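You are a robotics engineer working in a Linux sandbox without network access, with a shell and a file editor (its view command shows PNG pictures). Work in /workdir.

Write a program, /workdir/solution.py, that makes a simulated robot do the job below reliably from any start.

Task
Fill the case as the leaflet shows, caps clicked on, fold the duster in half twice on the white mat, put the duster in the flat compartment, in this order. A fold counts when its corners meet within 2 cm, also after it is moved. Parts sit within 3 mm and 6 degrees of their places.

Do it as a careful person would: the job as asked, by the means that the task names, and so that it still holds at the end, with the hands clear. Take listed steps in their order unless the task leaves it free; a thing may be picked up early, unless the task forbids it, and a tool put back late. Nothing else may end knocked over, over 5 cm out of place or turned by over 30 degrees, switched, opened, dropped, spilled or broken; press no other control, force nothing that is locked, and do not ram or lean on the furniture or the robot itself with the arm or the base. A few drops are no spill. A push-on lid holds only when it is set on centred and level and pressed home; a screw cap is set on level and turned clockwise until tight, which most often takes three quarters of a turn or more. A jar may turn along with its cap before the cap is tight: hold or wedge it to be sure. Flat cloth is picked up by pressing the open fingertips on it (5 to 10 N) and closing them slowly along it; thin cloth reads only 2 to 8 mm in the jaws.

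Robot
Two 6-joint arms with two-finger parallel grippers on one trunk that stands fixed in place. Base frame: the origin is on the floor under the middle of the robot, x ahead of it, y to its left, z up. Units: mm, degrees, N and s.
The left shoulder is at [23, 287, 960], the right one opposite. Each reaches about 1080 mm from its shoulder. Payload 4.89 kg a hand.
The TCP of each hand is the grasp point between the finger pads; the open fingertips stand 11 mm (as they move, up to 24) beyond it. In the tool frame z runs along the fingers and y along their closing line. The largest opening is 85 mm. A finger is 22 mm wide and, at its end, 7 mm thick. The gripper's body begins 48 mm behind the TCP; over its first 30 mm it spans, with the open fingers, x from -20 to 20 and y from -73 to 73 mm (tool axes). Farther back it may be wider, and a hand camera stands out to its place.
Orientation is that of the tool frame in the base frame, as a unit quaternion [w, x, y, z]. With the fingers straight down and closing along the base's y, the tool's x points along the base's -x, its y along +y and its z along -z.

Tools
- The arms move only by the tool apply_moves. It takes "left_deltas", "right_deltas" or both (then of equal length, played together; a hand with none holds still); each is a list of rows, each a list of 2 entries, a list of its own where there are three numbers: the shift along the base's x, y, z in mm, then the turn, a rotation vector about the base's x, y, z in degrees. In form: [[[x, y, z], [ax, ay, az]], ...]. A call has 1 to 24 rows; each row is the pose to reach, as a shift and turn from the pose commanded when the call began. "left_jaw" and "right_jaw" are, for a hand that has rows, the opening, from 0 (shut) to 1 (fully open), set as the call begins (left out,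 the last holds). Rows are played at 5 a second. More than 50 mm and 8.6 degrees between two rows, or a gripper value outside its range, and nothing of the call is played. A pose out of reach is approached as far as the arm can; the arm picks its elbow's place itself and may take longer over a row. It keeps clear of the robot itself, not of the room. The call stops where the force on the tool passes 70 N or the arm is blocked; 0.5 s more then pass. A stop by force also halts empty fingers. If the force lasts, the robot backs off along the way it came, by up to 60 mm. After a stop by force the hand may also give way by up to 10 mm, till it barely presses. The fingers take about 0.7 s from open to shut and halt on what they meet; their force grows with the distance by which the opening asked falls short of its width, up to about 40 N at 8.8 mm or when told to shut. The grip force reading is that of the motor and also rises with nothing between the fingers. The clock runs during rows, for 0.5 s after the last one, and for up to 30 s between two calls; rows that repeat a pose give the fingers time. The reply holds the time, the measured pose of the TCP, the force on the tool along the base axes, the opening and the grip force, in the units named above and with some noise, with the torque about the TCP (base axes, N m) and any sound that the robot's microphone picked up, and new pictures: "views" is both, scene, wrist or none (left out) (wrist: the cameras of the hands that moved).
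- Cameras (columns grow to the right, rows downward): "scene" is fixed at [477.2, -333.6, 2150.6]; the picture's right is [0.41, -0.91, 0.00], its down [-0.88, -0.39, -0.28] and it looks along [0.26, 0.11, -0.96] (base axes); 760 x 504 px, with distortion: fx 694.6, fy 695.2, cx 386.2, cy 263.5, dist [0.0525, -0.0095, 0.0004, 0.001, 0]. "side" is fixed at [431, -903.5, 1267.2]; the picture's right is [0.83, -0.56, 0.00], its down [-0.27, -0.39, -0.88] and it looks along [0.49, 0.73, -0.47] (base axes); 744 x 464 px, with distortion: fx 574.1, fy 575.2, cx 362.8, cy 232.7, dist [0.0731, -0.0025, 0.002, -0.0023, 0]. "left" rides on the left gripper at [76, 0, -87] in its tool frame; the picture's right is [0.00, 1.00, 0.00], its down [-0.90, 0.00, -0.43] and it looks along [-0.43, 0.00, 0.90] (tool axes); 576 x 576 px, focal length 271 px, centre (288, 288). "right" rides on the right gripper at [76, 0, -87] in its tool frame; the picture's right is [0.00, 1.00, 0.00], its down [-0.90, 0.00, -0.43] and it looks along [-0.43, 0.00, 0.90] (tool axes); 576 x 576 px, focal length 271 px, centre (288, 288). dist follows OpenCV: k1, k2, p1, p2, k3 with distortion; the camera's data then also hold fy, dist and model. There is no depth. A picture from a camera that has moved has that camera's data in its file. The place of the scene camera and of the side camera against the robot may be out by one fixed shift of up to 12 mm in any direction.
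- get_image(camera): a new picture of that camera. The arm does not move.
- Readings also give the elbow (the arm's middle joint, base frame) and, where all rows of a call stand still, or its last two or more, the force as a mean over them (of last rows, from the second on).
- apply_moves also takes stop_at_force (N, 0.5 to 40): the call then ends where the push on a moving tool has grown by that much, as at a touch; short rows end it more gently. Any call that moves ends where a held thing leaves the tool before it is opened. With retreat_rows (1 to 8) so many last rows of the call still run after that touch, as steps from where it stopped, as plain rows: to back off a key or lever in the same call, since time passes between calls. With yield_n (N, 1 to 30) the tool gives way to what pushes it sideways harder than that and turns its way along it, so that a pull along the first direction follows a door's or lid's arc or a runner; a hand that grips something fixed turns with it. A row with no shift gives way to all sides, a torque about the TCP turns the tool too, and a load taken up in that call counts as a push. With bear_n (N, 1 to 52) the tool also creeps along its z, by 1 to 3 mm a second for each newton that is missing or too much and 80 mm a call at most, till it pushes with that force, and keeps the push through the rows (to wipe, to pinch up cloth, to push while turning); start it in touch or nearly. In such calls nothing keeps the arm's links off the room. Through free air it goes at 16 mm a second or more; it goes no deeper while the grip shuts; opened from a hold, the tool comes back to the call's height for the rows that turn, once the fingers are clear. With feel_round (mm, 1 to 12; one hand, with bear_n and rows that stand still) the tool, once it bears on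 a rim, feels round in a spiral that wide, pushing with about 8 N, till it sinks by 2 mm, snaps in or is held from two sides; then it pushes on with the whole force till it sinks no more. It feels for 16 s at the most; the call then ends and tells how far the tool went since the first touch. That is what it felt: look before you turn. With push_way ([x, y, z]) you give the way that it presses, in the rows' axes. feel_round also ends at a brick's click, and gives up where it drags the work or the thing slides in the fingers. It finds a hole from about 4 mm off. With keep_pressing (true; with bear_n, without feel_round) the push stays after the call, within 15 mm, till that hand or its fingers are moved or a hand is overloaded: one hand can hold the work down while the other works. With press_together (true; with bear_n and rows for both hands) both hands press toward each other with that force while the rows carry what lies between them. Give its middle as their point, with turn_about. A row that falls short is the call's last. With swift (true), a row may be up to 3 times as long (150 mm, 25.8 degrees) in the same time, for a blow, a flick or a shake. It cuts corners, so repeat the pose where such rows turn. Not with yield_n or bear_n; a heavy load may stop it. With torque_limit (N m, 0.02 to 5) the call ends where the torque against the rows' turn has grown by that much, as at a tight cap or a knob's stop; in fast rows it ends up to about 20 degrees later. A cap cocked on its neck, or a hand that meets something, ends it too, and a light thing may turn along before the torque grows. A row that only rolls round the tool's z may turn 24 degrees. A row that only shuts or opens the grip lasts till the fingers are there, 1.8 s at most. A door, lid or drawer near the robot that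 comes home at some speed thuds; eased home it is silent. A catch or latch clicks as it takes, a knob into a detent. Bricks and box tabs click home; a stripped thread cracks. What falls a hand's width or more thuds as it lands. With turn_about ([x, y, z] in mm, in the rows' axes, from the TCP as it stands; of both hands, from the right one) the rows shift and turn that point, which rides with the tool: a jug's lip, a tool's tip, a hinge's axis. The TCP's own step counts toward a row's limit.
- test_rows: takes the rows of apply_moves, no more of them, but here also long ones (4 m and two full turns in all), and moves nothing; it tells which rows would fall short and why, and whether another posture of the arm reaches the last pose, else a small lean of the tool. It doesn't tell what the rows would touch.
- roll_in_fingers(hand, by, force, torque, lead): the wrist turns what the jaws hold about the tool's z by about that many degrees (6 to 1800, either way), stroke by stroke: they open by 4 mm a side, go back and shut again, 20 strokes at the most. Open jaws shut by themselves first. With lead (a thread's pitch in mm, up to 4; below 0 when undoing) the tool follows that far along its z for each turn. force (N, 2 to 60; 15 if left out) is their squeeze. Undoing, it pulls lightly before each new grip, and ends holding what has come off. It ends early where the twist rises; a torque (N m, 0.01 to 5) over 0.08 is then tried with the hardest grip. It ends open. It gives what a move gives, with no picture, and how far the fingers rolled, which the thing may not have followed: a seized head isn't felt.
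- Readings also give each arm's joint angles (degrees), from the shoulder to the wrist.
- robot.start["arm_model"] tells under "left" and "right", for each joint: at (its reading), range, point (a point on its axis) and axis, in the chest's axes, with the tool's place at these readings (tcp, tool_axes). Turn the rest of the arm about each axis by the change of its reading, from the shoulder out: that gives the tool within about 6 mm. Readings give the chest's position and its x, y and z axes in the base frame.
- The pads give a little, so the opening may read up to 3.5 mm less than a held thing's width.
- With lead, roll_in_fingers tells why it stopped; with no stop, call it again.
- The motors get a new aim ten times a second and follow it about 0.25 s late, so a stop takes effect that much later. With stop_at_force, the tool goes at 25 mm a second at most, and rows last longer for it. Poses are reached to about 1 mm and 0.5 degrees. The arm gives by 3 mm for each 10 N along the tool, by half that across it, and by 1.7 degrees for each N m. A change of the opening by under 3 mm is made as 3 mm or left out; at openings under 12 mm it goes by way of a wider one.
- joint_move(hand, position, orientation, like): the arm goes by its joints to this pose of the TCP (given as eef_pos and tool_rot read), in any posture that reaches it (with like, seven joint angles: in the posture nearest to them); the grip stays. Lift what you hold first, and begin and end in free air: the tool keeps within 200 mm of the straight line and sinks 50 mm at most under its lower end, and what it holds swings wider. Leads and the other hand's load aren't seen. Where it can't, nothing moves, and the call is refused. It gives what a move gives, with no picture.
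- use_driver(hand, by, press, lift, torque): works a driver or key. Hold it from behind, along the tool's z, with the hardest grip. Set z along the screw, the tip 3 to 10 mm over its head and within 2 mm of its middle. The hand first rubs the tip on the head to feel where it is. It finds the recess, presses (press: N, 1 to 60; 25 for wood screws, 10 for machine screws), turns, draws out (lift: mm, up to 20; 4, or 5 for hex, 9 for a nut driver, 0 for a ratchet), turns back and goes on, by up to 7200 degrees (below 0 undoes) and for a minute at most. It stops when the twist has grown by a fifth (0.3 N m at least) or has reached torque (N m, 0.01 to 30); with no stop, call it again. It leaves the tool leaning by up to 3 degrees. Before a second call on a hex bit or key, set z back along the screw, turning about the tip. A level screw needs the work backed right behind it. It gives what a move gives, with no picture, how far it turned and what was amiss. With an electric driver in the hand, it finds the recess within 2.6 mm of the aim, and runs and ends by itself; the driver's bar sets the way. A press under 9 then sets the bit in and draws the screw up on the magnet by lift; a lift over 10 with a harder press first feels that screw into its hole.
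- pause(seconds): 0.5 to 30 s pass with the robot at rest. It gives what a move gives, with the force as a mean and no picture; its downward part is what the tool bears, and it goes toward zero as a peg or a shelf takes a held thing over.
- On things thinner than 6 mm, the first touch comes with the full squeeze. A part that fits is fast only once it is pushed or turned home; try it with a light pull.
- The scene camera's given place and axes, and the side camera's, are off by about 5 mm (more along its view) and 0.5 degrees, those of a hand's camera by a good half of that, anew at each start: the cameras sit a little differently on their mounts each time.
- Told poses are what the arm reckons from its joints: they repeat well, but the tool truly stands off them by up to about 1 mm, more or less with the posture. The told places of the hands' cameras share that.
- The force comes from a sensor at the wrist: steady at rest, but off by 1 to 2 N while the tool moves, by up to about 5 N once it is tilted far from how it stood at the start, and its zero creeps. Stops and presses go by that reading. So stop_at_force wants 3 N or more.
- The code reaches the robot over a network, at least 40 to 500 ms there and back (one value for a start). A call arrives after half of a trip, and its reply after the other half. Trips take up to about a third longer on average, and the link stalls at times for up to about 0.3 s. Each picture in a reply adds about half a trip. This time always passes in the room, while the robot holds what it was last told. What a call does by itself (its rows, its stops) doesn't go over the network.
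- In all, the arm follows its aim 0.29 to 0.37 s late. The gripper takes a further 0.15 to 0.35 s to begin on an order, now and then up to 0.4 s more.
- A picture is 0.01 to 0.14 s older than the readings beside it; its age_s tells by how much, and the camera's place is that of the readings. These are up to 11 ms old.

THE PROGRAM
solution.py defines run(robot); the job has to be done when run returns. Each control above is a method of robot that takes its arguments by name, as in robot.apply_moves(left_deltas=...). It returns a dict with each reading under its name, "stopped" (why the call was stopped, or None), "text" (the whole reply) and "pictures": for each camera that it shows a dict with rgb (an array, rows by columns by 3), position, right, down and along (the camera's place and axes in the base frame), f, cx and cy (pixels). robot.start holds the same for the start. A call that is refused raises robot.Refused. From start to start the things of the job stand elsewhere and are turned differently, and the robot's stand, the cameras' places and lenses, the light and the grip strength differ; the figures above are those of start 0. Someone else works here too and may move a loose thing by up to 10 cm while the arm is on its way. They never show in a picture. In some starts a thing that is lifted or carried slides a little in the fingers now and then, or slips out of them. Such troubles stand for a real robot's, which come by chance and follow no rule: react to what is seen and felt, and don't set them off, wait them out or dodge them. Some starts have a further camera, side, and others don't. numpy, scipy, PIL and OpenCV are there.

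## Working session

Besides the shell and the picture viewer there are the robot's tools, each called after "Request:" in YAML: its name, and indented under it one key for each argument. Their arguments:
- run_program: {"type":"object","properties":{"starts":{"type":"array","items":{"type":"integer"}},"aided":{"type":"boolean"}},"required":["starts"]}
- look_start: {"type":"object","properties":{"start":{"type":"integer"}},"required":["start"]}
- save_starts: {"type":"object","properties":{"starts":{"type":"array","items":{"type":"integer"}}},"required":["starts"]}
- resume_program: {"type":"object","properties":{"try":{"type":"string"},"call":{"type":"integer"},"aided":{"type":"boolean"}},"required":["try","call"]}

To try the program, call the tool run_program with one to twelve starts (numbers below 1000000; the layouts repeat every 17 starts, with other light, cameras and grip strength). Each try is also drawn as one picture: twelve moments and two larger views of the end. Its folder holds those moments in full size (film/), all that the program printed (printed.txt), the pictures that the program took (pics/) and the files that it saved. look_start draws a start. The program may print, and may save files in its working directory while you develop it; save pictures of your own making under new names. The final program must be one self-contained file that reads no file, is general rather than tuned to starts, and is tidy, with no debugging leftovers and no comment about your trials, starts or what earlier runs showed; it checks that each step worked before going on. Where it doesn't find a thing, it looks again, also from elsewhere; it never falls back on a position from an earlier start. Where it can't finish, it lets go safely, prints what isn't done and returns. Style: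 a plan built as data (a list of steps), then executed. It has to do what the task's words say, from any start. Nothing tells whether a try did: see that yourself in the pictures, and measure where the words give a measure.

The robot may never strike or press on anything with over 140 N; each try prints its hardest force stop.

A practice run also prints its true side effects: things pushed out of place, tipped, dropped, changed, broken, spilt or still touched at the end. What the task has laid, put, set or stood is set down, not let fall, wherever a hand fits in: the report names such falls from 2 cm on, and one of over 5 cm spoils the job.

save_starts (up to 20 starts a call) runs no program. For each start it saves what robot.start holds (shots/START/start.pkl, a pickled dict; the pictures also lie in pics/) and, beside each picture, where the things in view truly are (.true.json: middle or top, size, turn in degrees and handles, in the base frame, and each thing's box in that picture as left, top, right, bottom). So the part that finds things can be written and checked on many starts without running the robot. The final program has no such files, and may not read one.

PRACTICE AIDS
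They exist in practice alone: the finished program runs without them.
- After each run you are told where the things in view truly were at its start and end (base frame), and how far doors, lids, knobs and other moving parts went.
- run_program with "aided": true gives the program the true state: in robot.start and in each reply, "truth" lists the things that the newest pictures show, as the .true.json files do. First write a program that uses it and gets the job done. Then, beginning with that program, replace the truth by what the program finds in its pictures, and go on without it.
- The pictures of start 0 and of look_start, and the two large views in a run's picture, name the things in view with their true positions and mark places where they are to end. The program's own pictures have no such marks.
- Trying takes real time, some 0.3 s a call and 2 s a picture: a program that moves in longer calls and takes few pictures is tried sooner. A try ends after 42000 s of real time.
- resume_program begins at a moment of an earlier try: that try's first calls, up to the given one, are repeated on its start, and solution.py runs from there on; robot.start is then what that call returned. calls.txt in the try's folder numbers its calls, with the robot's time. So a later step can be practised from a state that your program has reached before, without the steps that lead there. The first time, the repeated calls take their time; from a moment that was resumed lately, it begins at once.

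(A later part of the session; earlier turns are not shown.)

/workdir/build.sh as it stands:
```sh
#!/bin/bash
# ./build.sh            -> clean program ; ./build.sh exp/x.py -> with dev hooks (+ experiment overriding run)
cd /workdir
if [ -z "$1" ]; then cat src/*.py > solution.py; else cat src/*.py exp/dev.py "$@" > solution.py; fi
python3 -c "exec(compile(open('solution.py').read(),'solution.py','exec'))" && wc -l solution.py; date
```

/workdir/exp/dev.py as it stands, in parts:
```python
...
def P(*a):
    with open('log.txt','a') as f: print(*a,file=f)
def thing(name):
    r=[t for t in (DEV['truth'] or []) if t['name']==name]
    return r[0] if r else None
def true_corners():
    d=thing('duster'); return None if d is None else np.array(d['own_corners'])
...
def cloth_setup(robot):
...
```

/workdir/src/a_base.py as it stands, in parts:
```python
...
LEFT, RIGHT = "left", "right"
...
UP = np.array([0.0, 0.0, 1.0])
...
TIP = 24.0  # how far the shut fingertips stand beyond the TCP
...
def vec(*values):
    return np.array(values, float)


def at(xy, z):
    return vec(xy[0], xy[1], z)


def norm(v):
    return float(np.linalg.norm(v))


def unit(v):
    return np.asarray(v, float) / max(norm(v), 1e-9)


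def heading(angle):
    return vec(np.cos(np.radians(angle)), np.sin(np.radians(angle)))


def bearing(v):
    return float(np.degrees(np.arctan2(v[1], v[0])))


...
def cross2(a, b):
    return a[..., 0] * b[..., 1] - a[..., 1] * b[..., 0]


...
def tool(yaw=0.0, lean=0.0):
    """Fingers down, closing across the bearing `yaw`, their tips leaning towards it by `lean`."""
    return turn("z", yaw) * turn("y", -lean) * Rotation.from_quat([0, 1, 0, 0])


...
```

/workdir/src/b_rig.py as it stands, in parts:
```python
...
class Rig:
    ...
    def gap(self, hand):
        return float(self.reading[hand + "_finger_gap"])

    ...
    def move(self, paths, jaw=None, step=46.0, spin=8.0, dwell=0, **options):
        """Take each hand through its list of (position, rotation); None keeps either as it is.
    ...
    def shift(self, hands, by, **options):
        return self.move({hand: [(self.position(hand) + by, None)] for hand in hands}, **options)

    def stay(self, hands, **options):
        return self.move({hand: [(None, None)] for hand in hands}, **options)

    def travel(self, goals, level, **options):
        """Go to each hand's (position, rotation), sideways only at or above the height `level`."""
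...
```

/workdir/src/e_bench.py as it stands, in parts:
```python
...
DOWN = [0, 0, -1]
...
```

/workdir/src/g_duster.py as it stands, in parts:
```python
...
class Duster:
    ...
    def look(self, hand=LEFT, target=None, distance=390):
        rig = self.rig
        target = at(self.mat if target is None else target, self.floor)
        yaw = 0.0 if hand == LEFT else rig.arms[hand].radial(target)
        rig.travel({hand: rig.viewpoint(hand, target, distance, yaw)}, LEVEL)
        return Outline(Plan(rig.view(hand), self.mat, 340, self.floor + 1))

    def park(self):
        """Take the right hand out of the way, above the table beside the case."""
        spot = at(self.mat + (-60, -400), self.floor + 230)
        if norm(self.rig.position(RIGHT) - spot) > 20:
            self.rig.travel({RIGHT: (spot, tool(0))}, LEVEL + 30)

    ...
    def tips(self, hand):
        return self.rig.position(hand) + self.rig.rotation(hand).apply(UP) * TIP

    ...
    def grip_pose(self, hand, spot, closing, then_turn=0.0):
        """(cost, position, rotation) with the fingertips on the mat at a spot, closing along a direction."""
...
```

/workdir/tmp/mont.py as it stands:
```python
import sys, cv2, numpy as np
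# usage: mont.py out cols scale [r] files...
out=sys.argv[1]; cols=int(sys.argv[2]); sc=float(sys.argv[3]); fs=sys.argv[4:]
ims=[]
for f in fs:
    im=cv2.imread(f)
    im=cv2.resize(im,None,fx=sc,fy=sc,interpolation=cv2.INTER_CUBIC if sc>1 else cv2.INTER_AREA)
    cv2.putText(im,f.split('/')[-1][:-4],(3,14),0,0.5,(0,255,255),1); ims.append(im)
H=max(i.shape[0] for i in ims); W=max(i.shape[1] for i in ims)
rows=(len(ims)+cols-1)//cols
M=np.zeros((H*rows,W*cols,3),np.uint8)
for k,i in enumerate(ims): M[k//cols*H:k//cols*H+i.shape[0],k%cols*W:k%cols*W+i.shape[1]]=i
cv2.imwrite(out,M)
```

Request:
run_program:
  starts: [2,7,14]
  aided: true

```text
start 2: the program ran to its end; ended at 76 s after 33 calls; force stops 0; side effects: none; picture: runs/011_start2/film.png
truly, at the start (base frame, mm): eyepiece case middle [764.0, -46.0, 752.0], turned -93.0 degrees; red eyepiece middle [867.0, -246.0, 771.0], turned 109.0 degrees; yellow eyepiece middle [614.0, -194.0, 771.0], turned 170.0 degrees; blue eyepiece middle [718.0, -220.0, 771.0], turned -8.0 degrees; brass extender tube middle [647.0, -425.0, 779.0], turned 129.0 degrees; lens fluid bottle middle [716.0, -460.0, 780.0], turned -49.0 degrees; orange dust blower middle [795.0, -255.0, 791.0], turned 131.0 degrees; white eye cap middle [867.0, -346.0, 747.0], turned 74.0 degrees; white eye cap middle [803.0, -464.0, 747.0], turned -20.0 degrees; white eye cap middle [957.0, -351.0, 747.0], turned -157.0 degrees; green tube cap middle [676.0, -324.0, 747.0], turned 45.0 degrees; teal bottle cap middle [584.0, -329.0, 747.0], turned 177.0 degrees; duster middle [703.0, 275.0, 757.0], its own corners [[680.0, 369.0, 743.0], [696.0, 294.0, 742.0], [772.0, 164.0, 743.0], [765.0, 194.0, 743.0]], 22%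 lying open; white mat top [740.0, 250.0, 742.0], turned -90.0 degrees; flat compartment top [698.0, -43.0, 745.0], turned -93.0 degrees
truly, at the end (base frame, mm): eyepiece case middle [764.0, -46.0, 752.0], turned -93.0 degrees; red eyepiece middle [867.0, -246.0, 771.0], turned 109.0 degrees; yellow eyepiece middle [614.0, -194.0, 771.0], turned 170.0 degrees; blue eyepiece middle [718.0, -220.0, 771.0], turned -8.0 degrees; brass extender tube middle [647.0, -425.0, 779.0], turned 129.0 degrees; lens fluid bottle middle [716.0, -460.0, 780.0], turned -49.0 degrees; orange dust blower middle [795.0, -255.0, 791.0], turned 131.0 degrees; white eye cap middle [867.0, -346.0, 747.0], turned 74.0 degrees; white eye cap middle [803.0, -464.0, 747.0], turned -20.0 degrees; white eye cap middle [957.0, -351.0, 747.0], turned -157.0 degrees; green tube cap middle [676.0, -324.0, 747.0], turned 45.0 degrees; teal bottle cap middle [584.0, -329.0, 747.0], turned 177.0 degrees; duster middle [734.0, 323.0, 749.0], its own corners [[619.0, 239.0, 743.0], [800.0, 165.0, 743.0], [684.0, 291.0, 745.0], [686.0, 489.0, 741.0]], 55% lying open; white mat top [740.0, 250.0, 742.0], turned -90.0 degrees; flat compartment top [698.0, -43.0, 745.0], turned -93.0 degrees; eyepiece leaflet middle [1093.0, -83.0, 873.0], turned -92.0 degrees
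the duster could not be spread out
False

start 7: the program ran to its end; ended at 79 s after 35 calls; force stops 0; side effects: none; picture: runs/011_start7/film.png
truly, at the start (base frame, mm): eyepiece case middle [709.0, -2.0, 752.0], turned -93.0 degrees; red eyepiece middle [578.0, -431.0, 771.0], turned -46.0 degrees; yellow eyepiece middle [900.0, -232.0, 771.0], turned -87.0 degrees; blue eyepiece middle [811.0, -212.0, 771.0], turned 148.0 degrees; brass extender tube middle [688.0, -175.0, 779.0], turned 11.0 degrees; lens fluid bottle middle [812.0, -154.0, 780.0], turned -113.0 degrees; orange dust blower middle [907.0, -316.0, 791.0], turned 166.0 degrees; white eye cap middle [583.0, -185.0, 747.0], turned 90.0 degrees; white eye cap middle [777.0, -416.0, 747.0], turned -135.0 degrees; white eye cap middle [788.0, -336.0, 747.0], turned -101.0 degrees; green tube cap middle [595.0, -265.0, 747.0], turned 113.0 degrees; teal bottle cap middle [718.0, -356.0, 747.0], turned -63.0 degrees; duster middle [613.0, 290.0, 762.0], its own corners [[596.0, 371.0, 743.0], [623.0, 298.0, 742.0], [664.0, 176.0, 743.0], [575.0, 270.0, 742.0]], 20% lying open; white mat top [690.0, 300.0, 742.0], turned -90.0 degrees; flat compartment top [643.0, 2.0, 745.0], turned -93.0 degrees
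truly, at the end (base frame, mm): eyepiece case middle [709.0, -2.0, 752.0], turned -93.0 degrees; red eyepiece middle [578.0, -431.0, 771.0], turned -46.0 degrees; yellow eyepiece middle [900.0, -232.0, 771.0], turned -87.0 degrees; blue eyepiece middle [811.0, -212.0, 771.0], turned 148.0 degrees; brass extender tube middle [688.0, -175.0, 779.0], turned 11.0 degrees; lens fluid bottle middle [812.0, -154.0, 780.0], turned -113.0 degrees; orange dust blower middle [907.0, -316.0, 791.0], turned 166.0 degrees; white eye cap middle [583.0, -185.0, 747.0], turned 90.0 degrees; white eye cap middle [777.0, -416.0, 747.0], turned -135.0 degrees; white eye cap middle [788.0, -336.0, 747.0], turned -101.0 degrees; green tube cap middle [595.0, -265.0, 747.0], turned 113.0 degrees; teal bottle cap middle [718.0, -356.0, 747.0], turned -63.0 degrees; duster middle [671.0, 282.0, 743.0], its own corners [[799.0, 135.0, 744.0], [543.0, 164.0, 743.0], [541.0, 423.0, 743.0], [811.0, 403.0, 743.0]], 95% lying open; white mat top [690.0, 300.0, 742.0], turned -90.0 degrees; flat compartment top [643.0, 2.0, 745.0], turned -93.0 degrees
the duster could not be spread out
False

start 14: the program ran to its end; ended at 35 s after 21 calls; force stops 0; side effects: none; picture: runs/011_start14/film.png
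truly, at the start (base frame, mm): eyepiece case middle [770.0, 2.0, 752.0], turned -93.0 degrees; red eyepiece middle [702.0, -339.0, 771.0], turned -43.0 degrees; yellow eyepiece middle [911.0, -274.0, 771.0], turned -66.0 degrees; blue eyepiece middle [729.0, -210.0, 771.0], turned -66.0 degrees; brass extender tube middle [780.0, -281.0, 779.0], turned 109.0 degrees; lens fluid bottle middle [990.0, -78.0, 780.0], turned -49.0 degrees; orange dust blower middle [802.0, -199.0, 791.0], turned -25.0 degrees; white eye cap middle [983.0, -252.0, 747.0], turned 128.0 degrees; white eye cap middle [987.0, -165.0, 747.0], turned 166.0 degrees; white eye cap middle [631.0, -324.0, 747.0], turned -80.0 degrees; green tube cap middle [883.0, -197.0, 747.0], turned -11.0 degrees; teal bottle cap middle [777.0, -427.0, 747.0], turned 159.0 degrees; duster middle [806.0, 282.0, 758.0], its own corners [[766.0, 352.0, 743.0], [803.0, 287.0, 743.0], [890.0, 177.0, 743.0], [769.0, 248.0, 743.0]], 21% lying open; white mat top [790.0, 300.0, 742.0], turned -90.0 degrees; flat compartment top [704.0, 6.0, 745.0], turned -93.0 degrees
truly, at the end (base frame, mm): eyepiece case middle [770.0, 2.0, 752.0], turned -93.0 degrees; red eyepiece middle [702.0, -339.0, 771.0], turned -43.0 degrees; yellow eyepiece middle [911.0, -274.0, 771.0], turned -66.0 degrees; blue eyepiece middle [729.0, -210.0, 771.0], turned -66.0 degrees; brass extender tube middle [780.0, -281.0, 779.0], turned 109.0 degrees; lens fluid bottle middle [990.0, -78.0, 780.0], turned -49.0 degrees; orange dust blower middle [802.0, -199.0, 791.0], turned -25.0 degrees; white eye cap middle [983.0, -252.0, 747.0], turned 128.0 degrees; white eye cap middle [987.0, -165.0, 747.0], turned 166.0 degrees; white eye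 cap middle [631.0, -324.0, 747.0], turned -80.0 degrees; green tube cap middle [883.0, -197.0, 747.0], turned -11.0 degrees; teal bottle cap middle [777.0, -427.0, 747.0], turned 159.0 degrees; duster middle [807.0, 278.0, 755.0], its own corners [[766.0, 352.0, 743.0], [803.0, 287.0, 743.0], [893.0, 177.0, 743.0], [753.0, 242.0, 743.0]], 23% lying open; white mat top [790.0, 300.0, 742.0], turned -90.0 degrees; flat compartment top [704.0, 6.0, 745.0], turned -93.0 degrees; eyepiece leaflet middle [1138.0, 11.0, 873.0], turned -92.0 degrees
the duster could not be spread out
False
```

```bash
cd /workdir; for s in 2 7 14; do echo "--- $s"; grep -v "park\|look" runs/011_start$s/log.txt | cut -c1-200; done; python3 tmp/mont.py tmp/m.png 4 0.62 runs/011_start2/o*.png runs/011_start7/o*.png runs/011_start14/o*.png
```

```text
--- 2
OUTLINE o003 cover 0.221 whole True tips [770, 163]*2:0.56 [762, 195]*3:0.01 [686, 388]:0.51 edges []
#4 t=7 r=14 spread/pinch  l[762.6 166.1 810.9] F[0 0 2] g29.5/0 0.22 
#5 t=8 r=18 spread/pinch  l[761.8 166.6 768. ] F[0 0 2] g29.5/0 0.22 
#6 t=10 r=25 spread/pinch  l[761.8 166.5 766.9] F[-1  0  9] g30.0/2 0.22 
#7 t=12 r=36 spread/pinch  l[761.4 166.6 767.4] F[-2  0  9] g0.0/33 0.23 
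#8 t=13 r=43 spread/pinch  l[761.7 166.8 776.8] F[ 0 -1  0] g0.0/32 0.23 
#9 t=15 r=47 spread/let_go  l[761.7 166.8 776.9] F[0 0 0] g31.9/0 0.23 
#10 t=16 r=49 spread/let_go  l[761.3 166.6 837.5] F[0 1 0] g31.9/0 0.23 
OUTLINE o012 cover 0.227 whole True tips [709, 142]:0.09 [770, 163]*2:0.30 [782, 201]*3:0.80 [683, 384]:0.49 edges []
#13 t=23 r=61 spread/pinch  l[763.5 205.1 810.9] F[0 0 1] g28.8/0 0.23 
#14 t=25 r=65 spread/pinch  l[763.4 205.4 767.7] F[0 0 1] g28.8/0 0.23 
#15 t=26 r=73 spread/pinch  l[763.7 205.3 767.2] F[-2  0 10] g29.2/2 0.23 
#16 t=32 r=116 spread/pinch  l[763.4 205.3 767.5] F[-3  0 11] g1.9/6 0.22 
#17 t=34 r=126 spread/pinch  l[763.5 205.4 776.9] F[ 1 -1  0] g1.9/6 0.22 
===== trail []
#18 t=38 r=158 trail/carry  l[ 729.9  169.8 1036.6] F[ 0 -1  1] g1.9/6 0.17 
#19 t=43 r=197 trail/carry  l[ 694.9  130.7 1165.4] F[0 0 0] g1.9/6 0.16 
#20 t=47 r=243 trail/carry  l[695.2 474.7 782.4] F[0 0 1] g1.9/6 0.53 
===== open_from_corner []
OUTLINE o022 cover 0.573 whole False tips [616, 238]*0:1.00 [798, 169]*1:0.17 edges [np.float64(0.23)]
#23 t=53 r=304 open_from_corner/pinch  r[632.  248.2 811. ] F[1 0 0] g29.5/0 0.53 
#24 t=55 r=314 open_from_corner/pinch  r[632.1 248.  767.8] F[0 0 0] g29.5/0 0.53 
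#25 t=56 r=324 open_from_corner/pinch  r[632.1 248.2 765.7] F[-3 -3 13] g30.4/2 0.52 
#26 t=59 r=346 open_from_corner/pinch  r[632.3 248.5 766.1] F[-1  0 10] g0.0/33 0.52 
#27 t=60 r=355 open_from_corner/pinch  r[631.5 247.7 774.3] F[0 0 0] g0.0/33 0.53 STOP 2 (right hand): the held thing left the tool
#28 t=63 r=367 spread/let_go  l[694.9 474.9 782.6] F[0 0 1] g31.9/0 r[631.5 247.7 774.4] F[0 0 0] g31.9/0 0.55 
#29 t=64 r=369 spread/let_go  l[694.6 474.7 842.4] F[0 0 0] g31.9/0 r[631.9 247.6 834.5] F[ 0  0 -1] g31.9/0 0.55 
OUTLINE o033 cover 0.575 whole True tips [799, 165]*1:0.24 [618, 239]*0:0.79 edges []
--- 7
OUTLINE o003 cover 0.195 whole True tips [664, 174]*2:0.47 edges []
#4 t=8 r=15 spread/pinch  l[655.7 176.9 810.5] F[0 0 0] g30.0/0 0.20 
#5 t=9 r=20 spread/pinch  l[656.  177.7 767.6] F[0 0 0] g30.0/0 0.20 
#6 t=10 r=26 spread/pinch  l[656.4 177.6 765.9] F[-2  1 12] g30.7/2 0.20 
#7 t=12 r=36 spread/pinch  l[656.  178.  766.4] F[-3  2 10] g0.0/31 0.21 
#8 t=14 r=43 spread/pinch  l[657.  177.1 775.5] F[0 0 0] g0.0/30 0.21 
#9 t=16 r=49 spread/let_go  l[657.  176.9 776.5] F[0 0 0] g31.9/0 0.21 
#10 t=17 r=54 spread/let_go  l[656.5 177.3 835.6] F[0 0 0] g31.9/0 0.21 
OUTLINE o012 cover 0.202 whole True tips [670, 172]*2:0.70 [599, 374]*0:0.03 edges []
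#13 t=23 r=65 spread/pinch  l[662.  176.6 811. ] F[0 0 0] g28.8/0 0.21 
#14 t=24 r=67 spread/pinch  l[662.2 176.8 767.7] F[0 0 0] g28.8/0 0.21 
#15 t=26 r=73 spread/pinch  l[662.5 176.7 766.1] F[-1  1 11] g29.3/1 0.21 
#16 t=28 r=83 spread/pinch  l[661.1 177.5 766.3] F[-4  2  7] g1.7/38 0.20 
#17 t=29 r=90 spread/pinch  l[662.1 176.7 776.6] F[0 0 0] g1.7/38 0.21 
===== trail []
#18 t=33 r=116 trail/carry  l[ 654.   178.5 1031.3] F[0 0 0] g1.7/38 0.16 
#19 t=36 r=144 trail/carry  l[ 644.9  180.1 1166. ] F[0 0 0] g1.7/38 0.11 
#20 t=41 r=174 trail/carry  l[644.9 525.  782.2] F[0 0 0] g1.7/38 0.46 
===== open_from_corner []
OUTLINE o022 cover 0.466 whole True tips [559, 288]*1:1.00 [646, 166]*0:1.00 edges []
#23 t=47 r=232 open_from_corner/pinch  r[575.3 297.2 810.9] F[0 0 0] g30.0/0 0.46 
#24 t=48 r=245 open_from_corner/pinch  r[575.7 297.6 767.6] F[0 0 1] g30.0/0 0.46 
#25 t=49 r=260 open_from_corner/pinch  r[575.8 297.5 766.3] F[-2  0 11] g30.5/1 0.46 
#26 t=55 r=323 open_from_corner/pinch  r[577.2 297.9 767.1] F[ 2  1 10] g1.9/9 0.46 
#27 t=56 r=334 open_from_corner/pinch  r[575.7 297.1 774.5] F[0 0 0] g1.9/9 0.46 
===== drape [-1, 225.0, 250.0]
#28 t=60 r=365 drape/carry  l[ 804.3  398.  1041.1] F[0 0 0] g1.7/37 r[ 794.9  177.4 1037.8] F[0 0 0] g1.9/8 0.19 
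#29 t=62 r=378 drape/carry  l[ 803.6  412.4 1041.3] F[ 0 -3  0] g1.7/38 r[ 795.3  161.5 1038.6] F[0 3 0] g1.9/8 0.16 STOP 1 (left hand): force
#30 t=66 r=408 drape/carry  l[559.8 408.7 779.8] F[0 0 0] g1.7/38 r[560.4 169.8 780.4] F[0 0 0] g1.9/8 0.93 
#31 t=68 r=420 spread/let_go  l[559.8 408.7 779.9] F[0 0 0] g31.7/0 r[560.5 169.8 780.4] F[0 0 1] g31.9/0 0.95 
#32 t=69 r=424 spread/let_go  l[558.9 408.5 840. ] F[0 0 0] g31.7/0 r[560.5 169.5 840.5] F[0 0 0] g31.9/0 0.95 
OUTLINE o035 cover 0.948 whole True tips [795, 137]*0:1.00 [803, 399]:1.00 [538, 418]*2:0.05 [545, 168]*1:0.01 edges [np.float64(1.0), np.float64(0.23)]
--- 14
OUTLINE o003 cover 0.200 whole True tips [889, 178]*2:0.56 [769, 380]:0.24 [769, 248]*3:0.30 edges []
#4 t=8 r=14 spread/pinch  l[880.3 179.6 811.4] F[0 0 2] g30.0/0 0.21 
#5 t=9 r=17 spread/pinch  l[880.2 181.  767.4] F[0 0 0] g29.5/0 0.21 
#6 t=11 r=24 spread/pinch  l[881.  181.2 766.4] F[-2  1 10] g30.5/2 0.21 
#7 t=12 r=33 spread/pinch  l[880.8 181.2 767. ] F[-3  0 10] g0.0/27 0.21 
#8 t=14 r=39 spread/pinch  l[880.3 181.3 775.9] F[1 0 0] g0.0/27 0.22 
#9 t=15 r=47 spread/let_go  l[880.4 181.2 776.3] F[1 0 0] g32.0/0 0.22 
#10 t=16 r=52 spread/let_go  l[880.5 181.2 835.7] F[0 0 1] g32.0/0 0.22 
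OUTLINE o012 cover 0.206 whole True tips [896, 176]*2:0.46 [768, 378]:0.36 [769, 243]*3:0.60 edges []
#13 t=23 r=64 spread/pinch  l[788.2 240.3 811.4] F[0 0 1] g28.8/0 0.22 
#14 t=24 r=68 spread/pinch  l[788.1 241.7 768.3] F[0 1 3] g28.8/0 0.22 
#15 t=26 r=78 spread/pinch  l[788.8 241.5 767.7] F[0 0 8] g29.2/1 0.22 
#16 t=28 r=92 spread/pinch  l[789.2 241.5 767.8] F[2 1 9] g0.0/28 0.23 
#17 t=29 r=99 spread/pinch  l[787.7 241.6 776.7] F[-1  0  0] g0.0/28 0.23 
#18 t=30 r=106 spread/let_go  l[787.7 241.6 776.9] F[-1  0  0] g32.0/0 0.23 
#19 t=32 r=110 spread/let_go  l[787.6 241.7 836.7] F[ 0  1 -1] g32.0/0 0.23 
OUTLINE o021 cover 0.222 whole True tips [895, 175]*2:0.62 [768, 378]:0.33 [752, 241]*3:1.00 edges []
```

View /workdir/tmp/m.png

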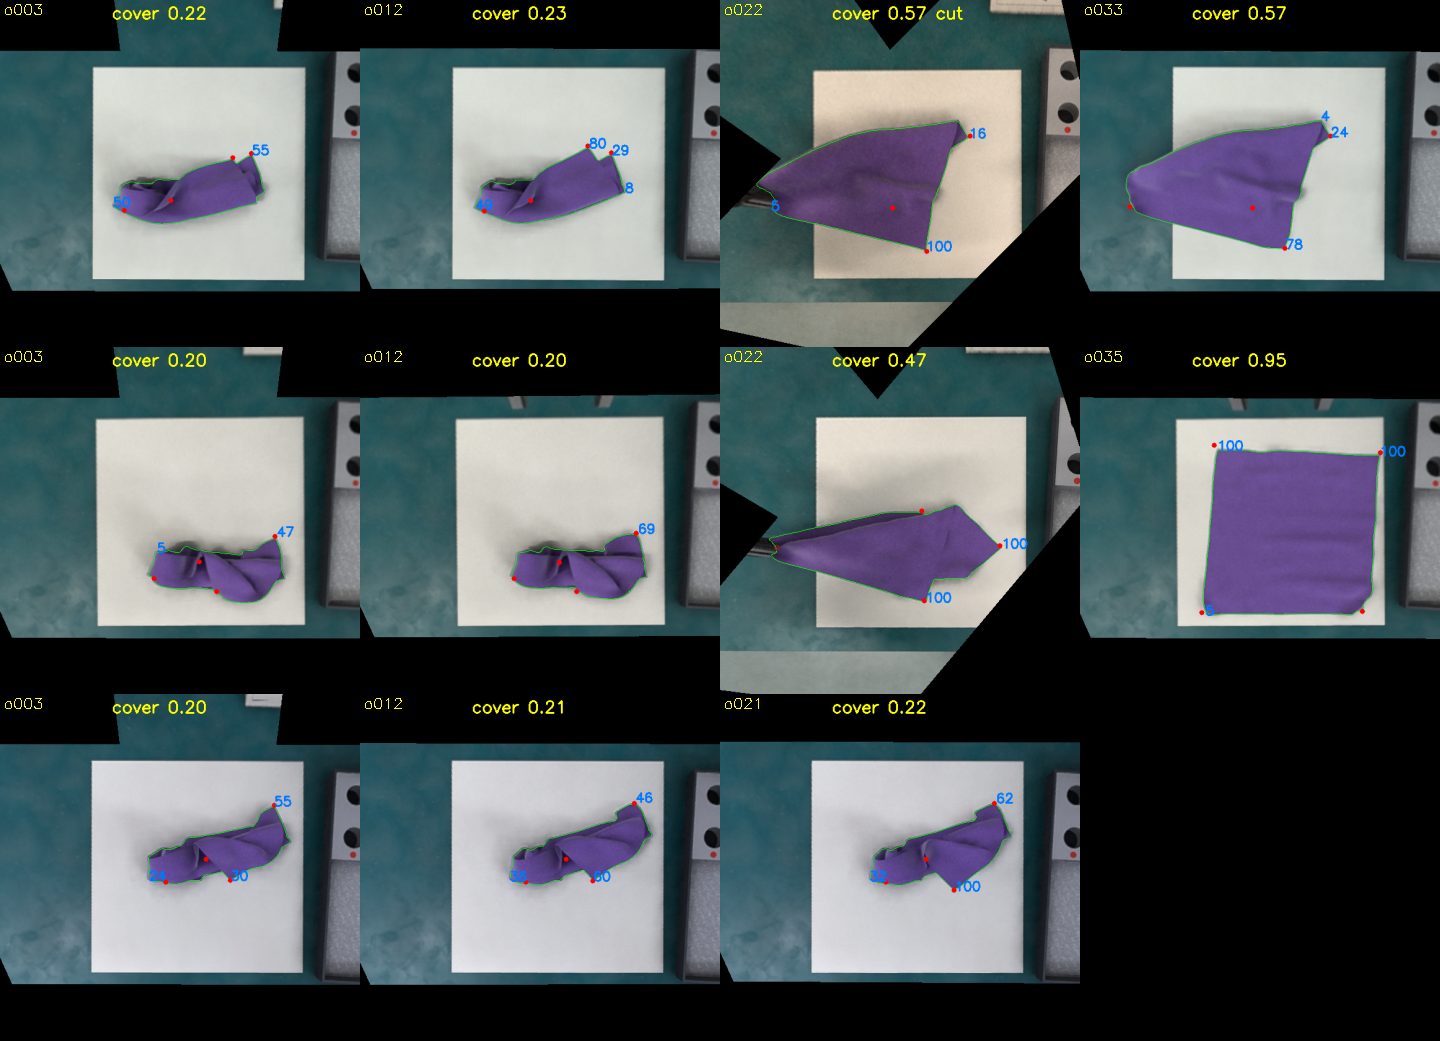

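```bash
cd /workdir
cat > exp/x_pinch.py <<'EOF'
def corners_now(rig):
    C=true_corners()[:,:2]; m=C.mean(0)
    return np.array(sorted(C,key=lambda c:bearing(c-m)))   # NR, FR, FL, NL
def trial(d,pair,spec,force,mode):
    rig=d.rig; C=corners_now(rig); grips={}; info={}
    for hand,k in pair.items():
        g,D,across=spec[hand]; c=C[k]; inw=unit(unit(C[k-1]-c)+unit(C[(k+1)%4]-c))
        idx=np.linalg.norm(true_corners()[:,:2]-c,axis=1).argmin()
        grips[hand]=(c+inw*D,heading(bearing(inw)+90)) if across else (c+inw*(D-g/2),inw); info[hand]=(c,inw,idx)
    poses={h:d.grip_pose(h,*g) for h,g in grips.items()}
    jaw={h:spec[h][0] for h in pair}
    rig.travel({h:(p+UP*30,r) for h,(_,p,r) in poses.items()},800,jaw=jaw)
    rig.move({h:[(p+UP*0.5,r)] for h,(_,p,r) in poses.items()},step=22)
    t0=rig.reading['t']
    if mode=='bear':
        rig.stay(grips,bear_n=force,push_way=DOWN,dwell=2); rig.stay(grips,bear_n=force,push_way=DOWN,dwell=1,jaw=0)
    elif mode=='plain':
        rig.stay(grips,bear_n=force,push_way=DOWN,dwell=2); rig.stay(grips,jaw=0)
    t1=rig.reading['t']
    rig.shift(grips,UP*30,step=10)
    out={}
    for h in pair:
        c,inw,idx=info[h]; rel=true_corners()[idx]-d.tips(h)
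        out[h]='%s g%d D%d%s F%d %s %.0fs: gap %.1f/%.0f corner out %.0f side %.0f z %.0f'%(h[0],*spec[h][:2],'X' if spec[h][2] else '',force,mode,t1-t0,rig.gap(h),rig.reading[h+'_gripper_force'],-rel[:2]@inw,cross2(inw,rel[:2]),rel[2])
    goal={h:info[h][0]+info[h][1]*(spec[h][1]-8) for h in pair}
    rig.move({h:[(at(goal[h],d.floor+7)-poses[h][2].apply(UP)*TIP,None)] for h in pair},step=15)
    rig.stay(pair,jaw=32,dwell=1); rig.shift(pair,UP*50,step=25)
    for h in pair:
        c,inw,idx=info[h]; e=true_corners()[idx]
        P('RESULT',out[h],'| released: out %.0f side %.0f z %.0f'%(-(e[:2]-goal[h])@inw,cross2(inw,e[:2]-goal[h]),e[2]),'open %.2f'%thing('duster')['lies_open'])
def run(robot):
    rig,b,d=cloth_setup(robot); b.tops={}
    FAR={LEFT:2,RIGHT:1}; NEAR={LEFT:3,RIGHT:0}
    rig.travel({LEFT:(vec(700,400,900),tool(0)),RIGHT:(vec(700,150,900),tool(0))},900)
    T=[(FAR,(44,48,0),(44,38,0),10,'bear'),(NEAR,(36,44,0),(56,60,0),10,'bear'),(FAR,(44,48,0),(44,38,0),10,'plain'),(NEAR,(30,44,0),(44,48,0),6,'bear'),
       (FAR,(44,26,0),(30,22,1),10,'bear'),(NEAR,(30,22,1),(44,26,0),16,'bear'),(FAR,(36,44,0),(30,34,0),16,'plain'),(NEAR,(44,38,0),(36,40,0),6,'plain')]
    for pair,l,r,f,m in T: trial(d,pair,{LEFT:l,RIGHT:r},f,m)
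    d.park(); d.look()
EOF
./build.sh exp/x_pinch.py
```

```text
1382 solution.py
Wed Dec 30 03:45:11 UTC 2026
```

Request:
resume_program:
  try: "runs/011_start7"
  call: 35
  aided: true

```text
start 7: the program ran to its end; ended at 216 s after 68 calls; force stops 3, the hardest at 101 N; side effects: none; picture: runs/012_start7/film.png
truly, at the start (base frame, mm): eyepiece case middle [709.0, -2.0, 752.0], turned -93.0 degrees; red eyepiece middle [578.0, -431.0, 771.0], turned -46.0 degrees; yellow eyepiece middle [900.0, -232.0, 771.0], turned -87.0 degrees; blue eyepiece middle [811.0, -212.0, 771.0], turned 148.0 degrees; brass extender tube middle [688.0, -175.0, 779.0], turned 11.0 degrees; lens fluid bottle middle [812.0, -154.0, 780.0], turned -113.0 degrees; orange dust blower middle [907.0, -316.0, 791.0], turned 166.0 degrees; white eye cap middle [583.0, -185.0, 747.0], turned 90.0 degrees; white eye cap middle [777.0, -416.0, 747.0], turned -135.0 degrees; white eye cap middle [788.0, -336.0, 747.0], turned -101.0 degrees; green tube cap middle [595.0, -265.0, 747.0], turned 113.0 degrees; teal bottle cap middle [718.0, -356.0, 747.0], turned -63.0 degrees; duster middle [613.0, 290.0, 762.0], its own corners [[596.0, 371.0, 743.0], [623.0, 298.0, 742.0], [664.0, 176.0, 743.0], [575.0, 270.0, 742.0]], 20% lying open; white mat top [690.0, 300.0, 742.0], turned -90.0 degrees; flat compartment top [643.0, 2.0, 745.0], turned -93.0 degrees
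truly, at the end (base frame, mm): eyepiece case middle [709.0, -2.0, 752.0], turned -93.0 degrees; red eyepiece middle [578.0, -431.0, 771.0], turned -46.0 degrees; yellow eyepiece middle [900.0, -232.0, 771.0], turned -87.0 degrees; blue eyepiece middle [811.0, -212.0, 771.0], turned 148.0 degrees; brass extender tube middle [688.0, -175.0, 779.0], turned 11.0 degrees; lens fluid bottle middle [812.0, -154.0, 780.0], turned -113.0 degrees; orange dust blower middle [907.0, -316.0, 791.0], turned 166.0 degrees; white eye cap middle [583.0, -185.0, 747.0], turned 90.0 degrees; white eye cap middle [777.0, -416.0, 747.0], turned -135.0 degrees; white eye cap middle [788.0, -336.0, 747.0], turned -101.0 degrees; green tube cap middle [595.0, -265.0, 747.0], turned 113.0 degrees; teal bottle cap middle [718.0, -356.0, 747.0], turned -63.0 degrees; duster middle [665.0, 271.0, 746.0], its own corners [[788.0, 132.0, 748.0], [602.0, 208.0, 742.0], [539.0, 407.0, 744.0], [762.0, 365.0, 743.0]], 79% lying open; white mat top [690.0, 300.0, 742.0], turned -90.0 degrees; flat compartment top [643.0, 2.0, 745.0], turned -93.0 degrees
```

```bash
cd /workdir; grep "RESULT" runs/012_start7/log.txt; grep -v RESULT runs/012_start7/log.txt | cut -c1-220 | sed -n '1,14p'; grep -n "STOP" runs/012_start7/log.txt | cut -c1-250
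```

```text
RESULT l g44 D48 F10 bear 8s: gap 1.9/10 corner out 4 side -1 z -6 | released: out 6 side -1 z 742 open 0.90
RESULT r g44 D38 F10 bear 8s: gap 1.2/38 corner out 0 side -7 z 1 | released: out 11 side 5 z 754 open 0.90
RESULT l g36 D44 F10 bear 4s: gap 0.0/30 corner out 25 side -8 z -30 | released: out 35 side -9 z 743 open 0.90
RESULT r g56 D60 F10 bear 4s: gap 1.7/38 corner out 7 side -2 z -6 | released: out 20 side -4 z 742 open 0.90
RESULT l g44 D48 F10 plain 7s: gap 1.9/12 corner out 14 side -3 z -13 | released: out 19 side -5 z 743 open 0.84
RESULT r g44 D38 F10 plain 7s: gap 1.7/38 corner out 0 side -4 z 9 | released: out 26 side 5 z 753 open 0.84
RESULT l g30 D44 F6 bear 5s: gap 0.0/30 corner out 28 side -7 z -28 | released: out 35 side -6 z 743 open 0.83
RESULT r g44 D48 F6 bear 5s: gap 2.9/38 corner out 8 side 2 z -5 | released: out 11 side -1 z 742 open 0.83
RESULT l g44 D26 F10 bear 7s: gap 1.9/38 corner out 10 side 4 z -5 | released: out 12 side 4 z 743 open 0.81
RESULT r g30 D22X F10 bear 7s: gap 1.9/5 corner out 20 side 13 z 5 | released: out 22 side 8 z 757 open 0.81
RESULT l g30 D22X F16 bear 3s: gap 1.9/38 corner out 24 side 1 z 7 | released: out 24 side -2 z 754 open 0.82
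RESULT r g44 D26 F16 bear 3s: gap 2.4/38 corner out 0 side 1 z -1 | released: out 7 side -2 z 743 open 0.82
RESULT l g36 D44 F16 plain 7s: gap 1.7/9 corner out 24 side -1 z -20 | released: out 35 side -2 z 742 open 0.85
RESULT r g30 D34 F16 plain 7s: gap 0.0/31 corner out 21 side -4 z -16 | released: out 29 side -5 z 747 open 0.85
RESULT l g44 D38 F6 plain 3s: gap 1.7/38 corner out 1 side -1 z 21 | released: out 29 side -0 z 744 open 0.79
RESULT r g36 D40 F6 plain 3s: gap 1.9/38 corner out 21 side -1 z -0 | released: out 30 side 1 z 742 open 0.79
#1 t=82 r=502   l[700.3 400.7 900.3] F[0 0 0] g31.7/0 r[699.5 149.6 899.5] F[0 0 0] g31.9/0 0.95 
#2 t=85 r=507 trial  l[791.  386.2 795.9] F[0 0 0] g44.9/0 r[792.8 150.  797.7] F[0 0 0] g43.9/0 0.95 
#3 t=86 r=512 trial  l[792.  385.5 766.7] F[0 0 0] g44.9/0 r[792.4 150.7 767.5] F[0 0 0] g43.9/0 0.95 
#4 t=88 r=524 trial  l[792.5 385.6 764. ] F[-1  0 12] g44.9/2 r[792.  151.2 765.5] F[ 0  0 10] g44.9/2 0.95 
#5 t=94 r=576 trial  l[792.2 384.5 766.5] F[-2 -3 10] g2.4/10 r[791.1 153.6 767.9] F[-4  5  9] g1.7/37 0.95 
#6 t=95 r=589 trial  l[791.8 384.8 790.8] F[ 0 -2  0] g1.9/10 r[792.3 151.3 792.3] F[0 3 0] g1.2/38 0.94 
#7 t=97 r=605 trial  l[781.3 377.3 773.4] F[0 0 0] g1.9/10 r[776.7 154.7 772.1] F[0 0 0] g1.2/38 0.89 
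#8 t=99 r=618 trial  l[781.4 377.3 772.1] F[0 0 0] g31.9/0 r[776.7 154.7 772.1] F[0 0 0] g32.4/0 0.89 
#9 t=100 r=625 trial  l[781.  377.2 822.2] F[0 0 0] g31.9/0 r[777.3 154.5 822.1] F[0 0 0] g32.4/0 0.90 
#10 t=104 r=632 trial  l[565.9 394.9 796.6] F[0 0 0] g36.0/0 r[566.8 184.1 796.7] F[0 0 0] g56.4/0 0.90 
#11 t=105 r=635 trial  l[566.2 394.8 766. ] F[0 0 0] g36.0/0 r[568.  183.7 766.2] F[0 0 1] g56.4/0 0.90 
#12 t=106 r=645 trial  l[566.5 394.8 765.3] F[-2  0 10] g36.7/1 r[568.1 184.1 762.2] F[-1 -1 11] g57.1/3 0.90 
#13 t=109 r=671 trial  l[565.2 394.6 766.8] F[0 0 1] g0.0/27 r[569.  184.8 767.5] F[0 0 2] g1.7/38 0.90 stops so far: 1, the hardest at 90 N | STOP 1 (left hand): the force on the tool passed its limit at 90 N (the readi
#14 t=111 r=683 trial  l[565.5 394.7 796.5] F[0 0 0] g0.0/30 r[569.4 185.  797.3] F[0 0 0] g1.7/38 0.90 stops so far: 1, the hardest at 90 N
15:#13 t=109 r=671 trial  l[565.2 394.6 766.8] F[0 0 1] g0.0/27 r[569.  184.8 767.5] F[0 0 2] g1.7/38 0.90 stops so far: 1, the hardest at 90 N | STOP 1 (left hand): the force on the tool passed its limit at 90 N (the readings are from after the stop
55:#45 t=174 r=1123 trial  l[553.7 388.2 767.5] F[-1  0  0] g1.9/38 r[599.9 206.3 767.1] F[0 0 1] g2.4/38 0.78 stops so far: 2, the hardest at 101 N | STOP 2 (left hand): the force on the tool passed its limit at 101 N (the readings are from after th
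66:#54 t=193 r=1271 trial  l[745.8 346.8 787.3] F[0 0 0] g1.7/9 r[770.2 142.7 787.4] F[0 0 0] g0.0/31 0.84 stops so far: 2, the hardest at 101 N | STOP 3 (right hand): the held thing left the tool
76:#62 t=206 r=1342 trial  l[550.  396.1 766.9] F[ 1 -1  3] g1.7/38 r[616.8 221.8 767.4] F[0 1 1] g1.9/38 0.80 stops so far: 3, the hardest at 101 N | STOP 1 (left hand): the force on the tool passed its limit at 83 N (the readings are from after the
```

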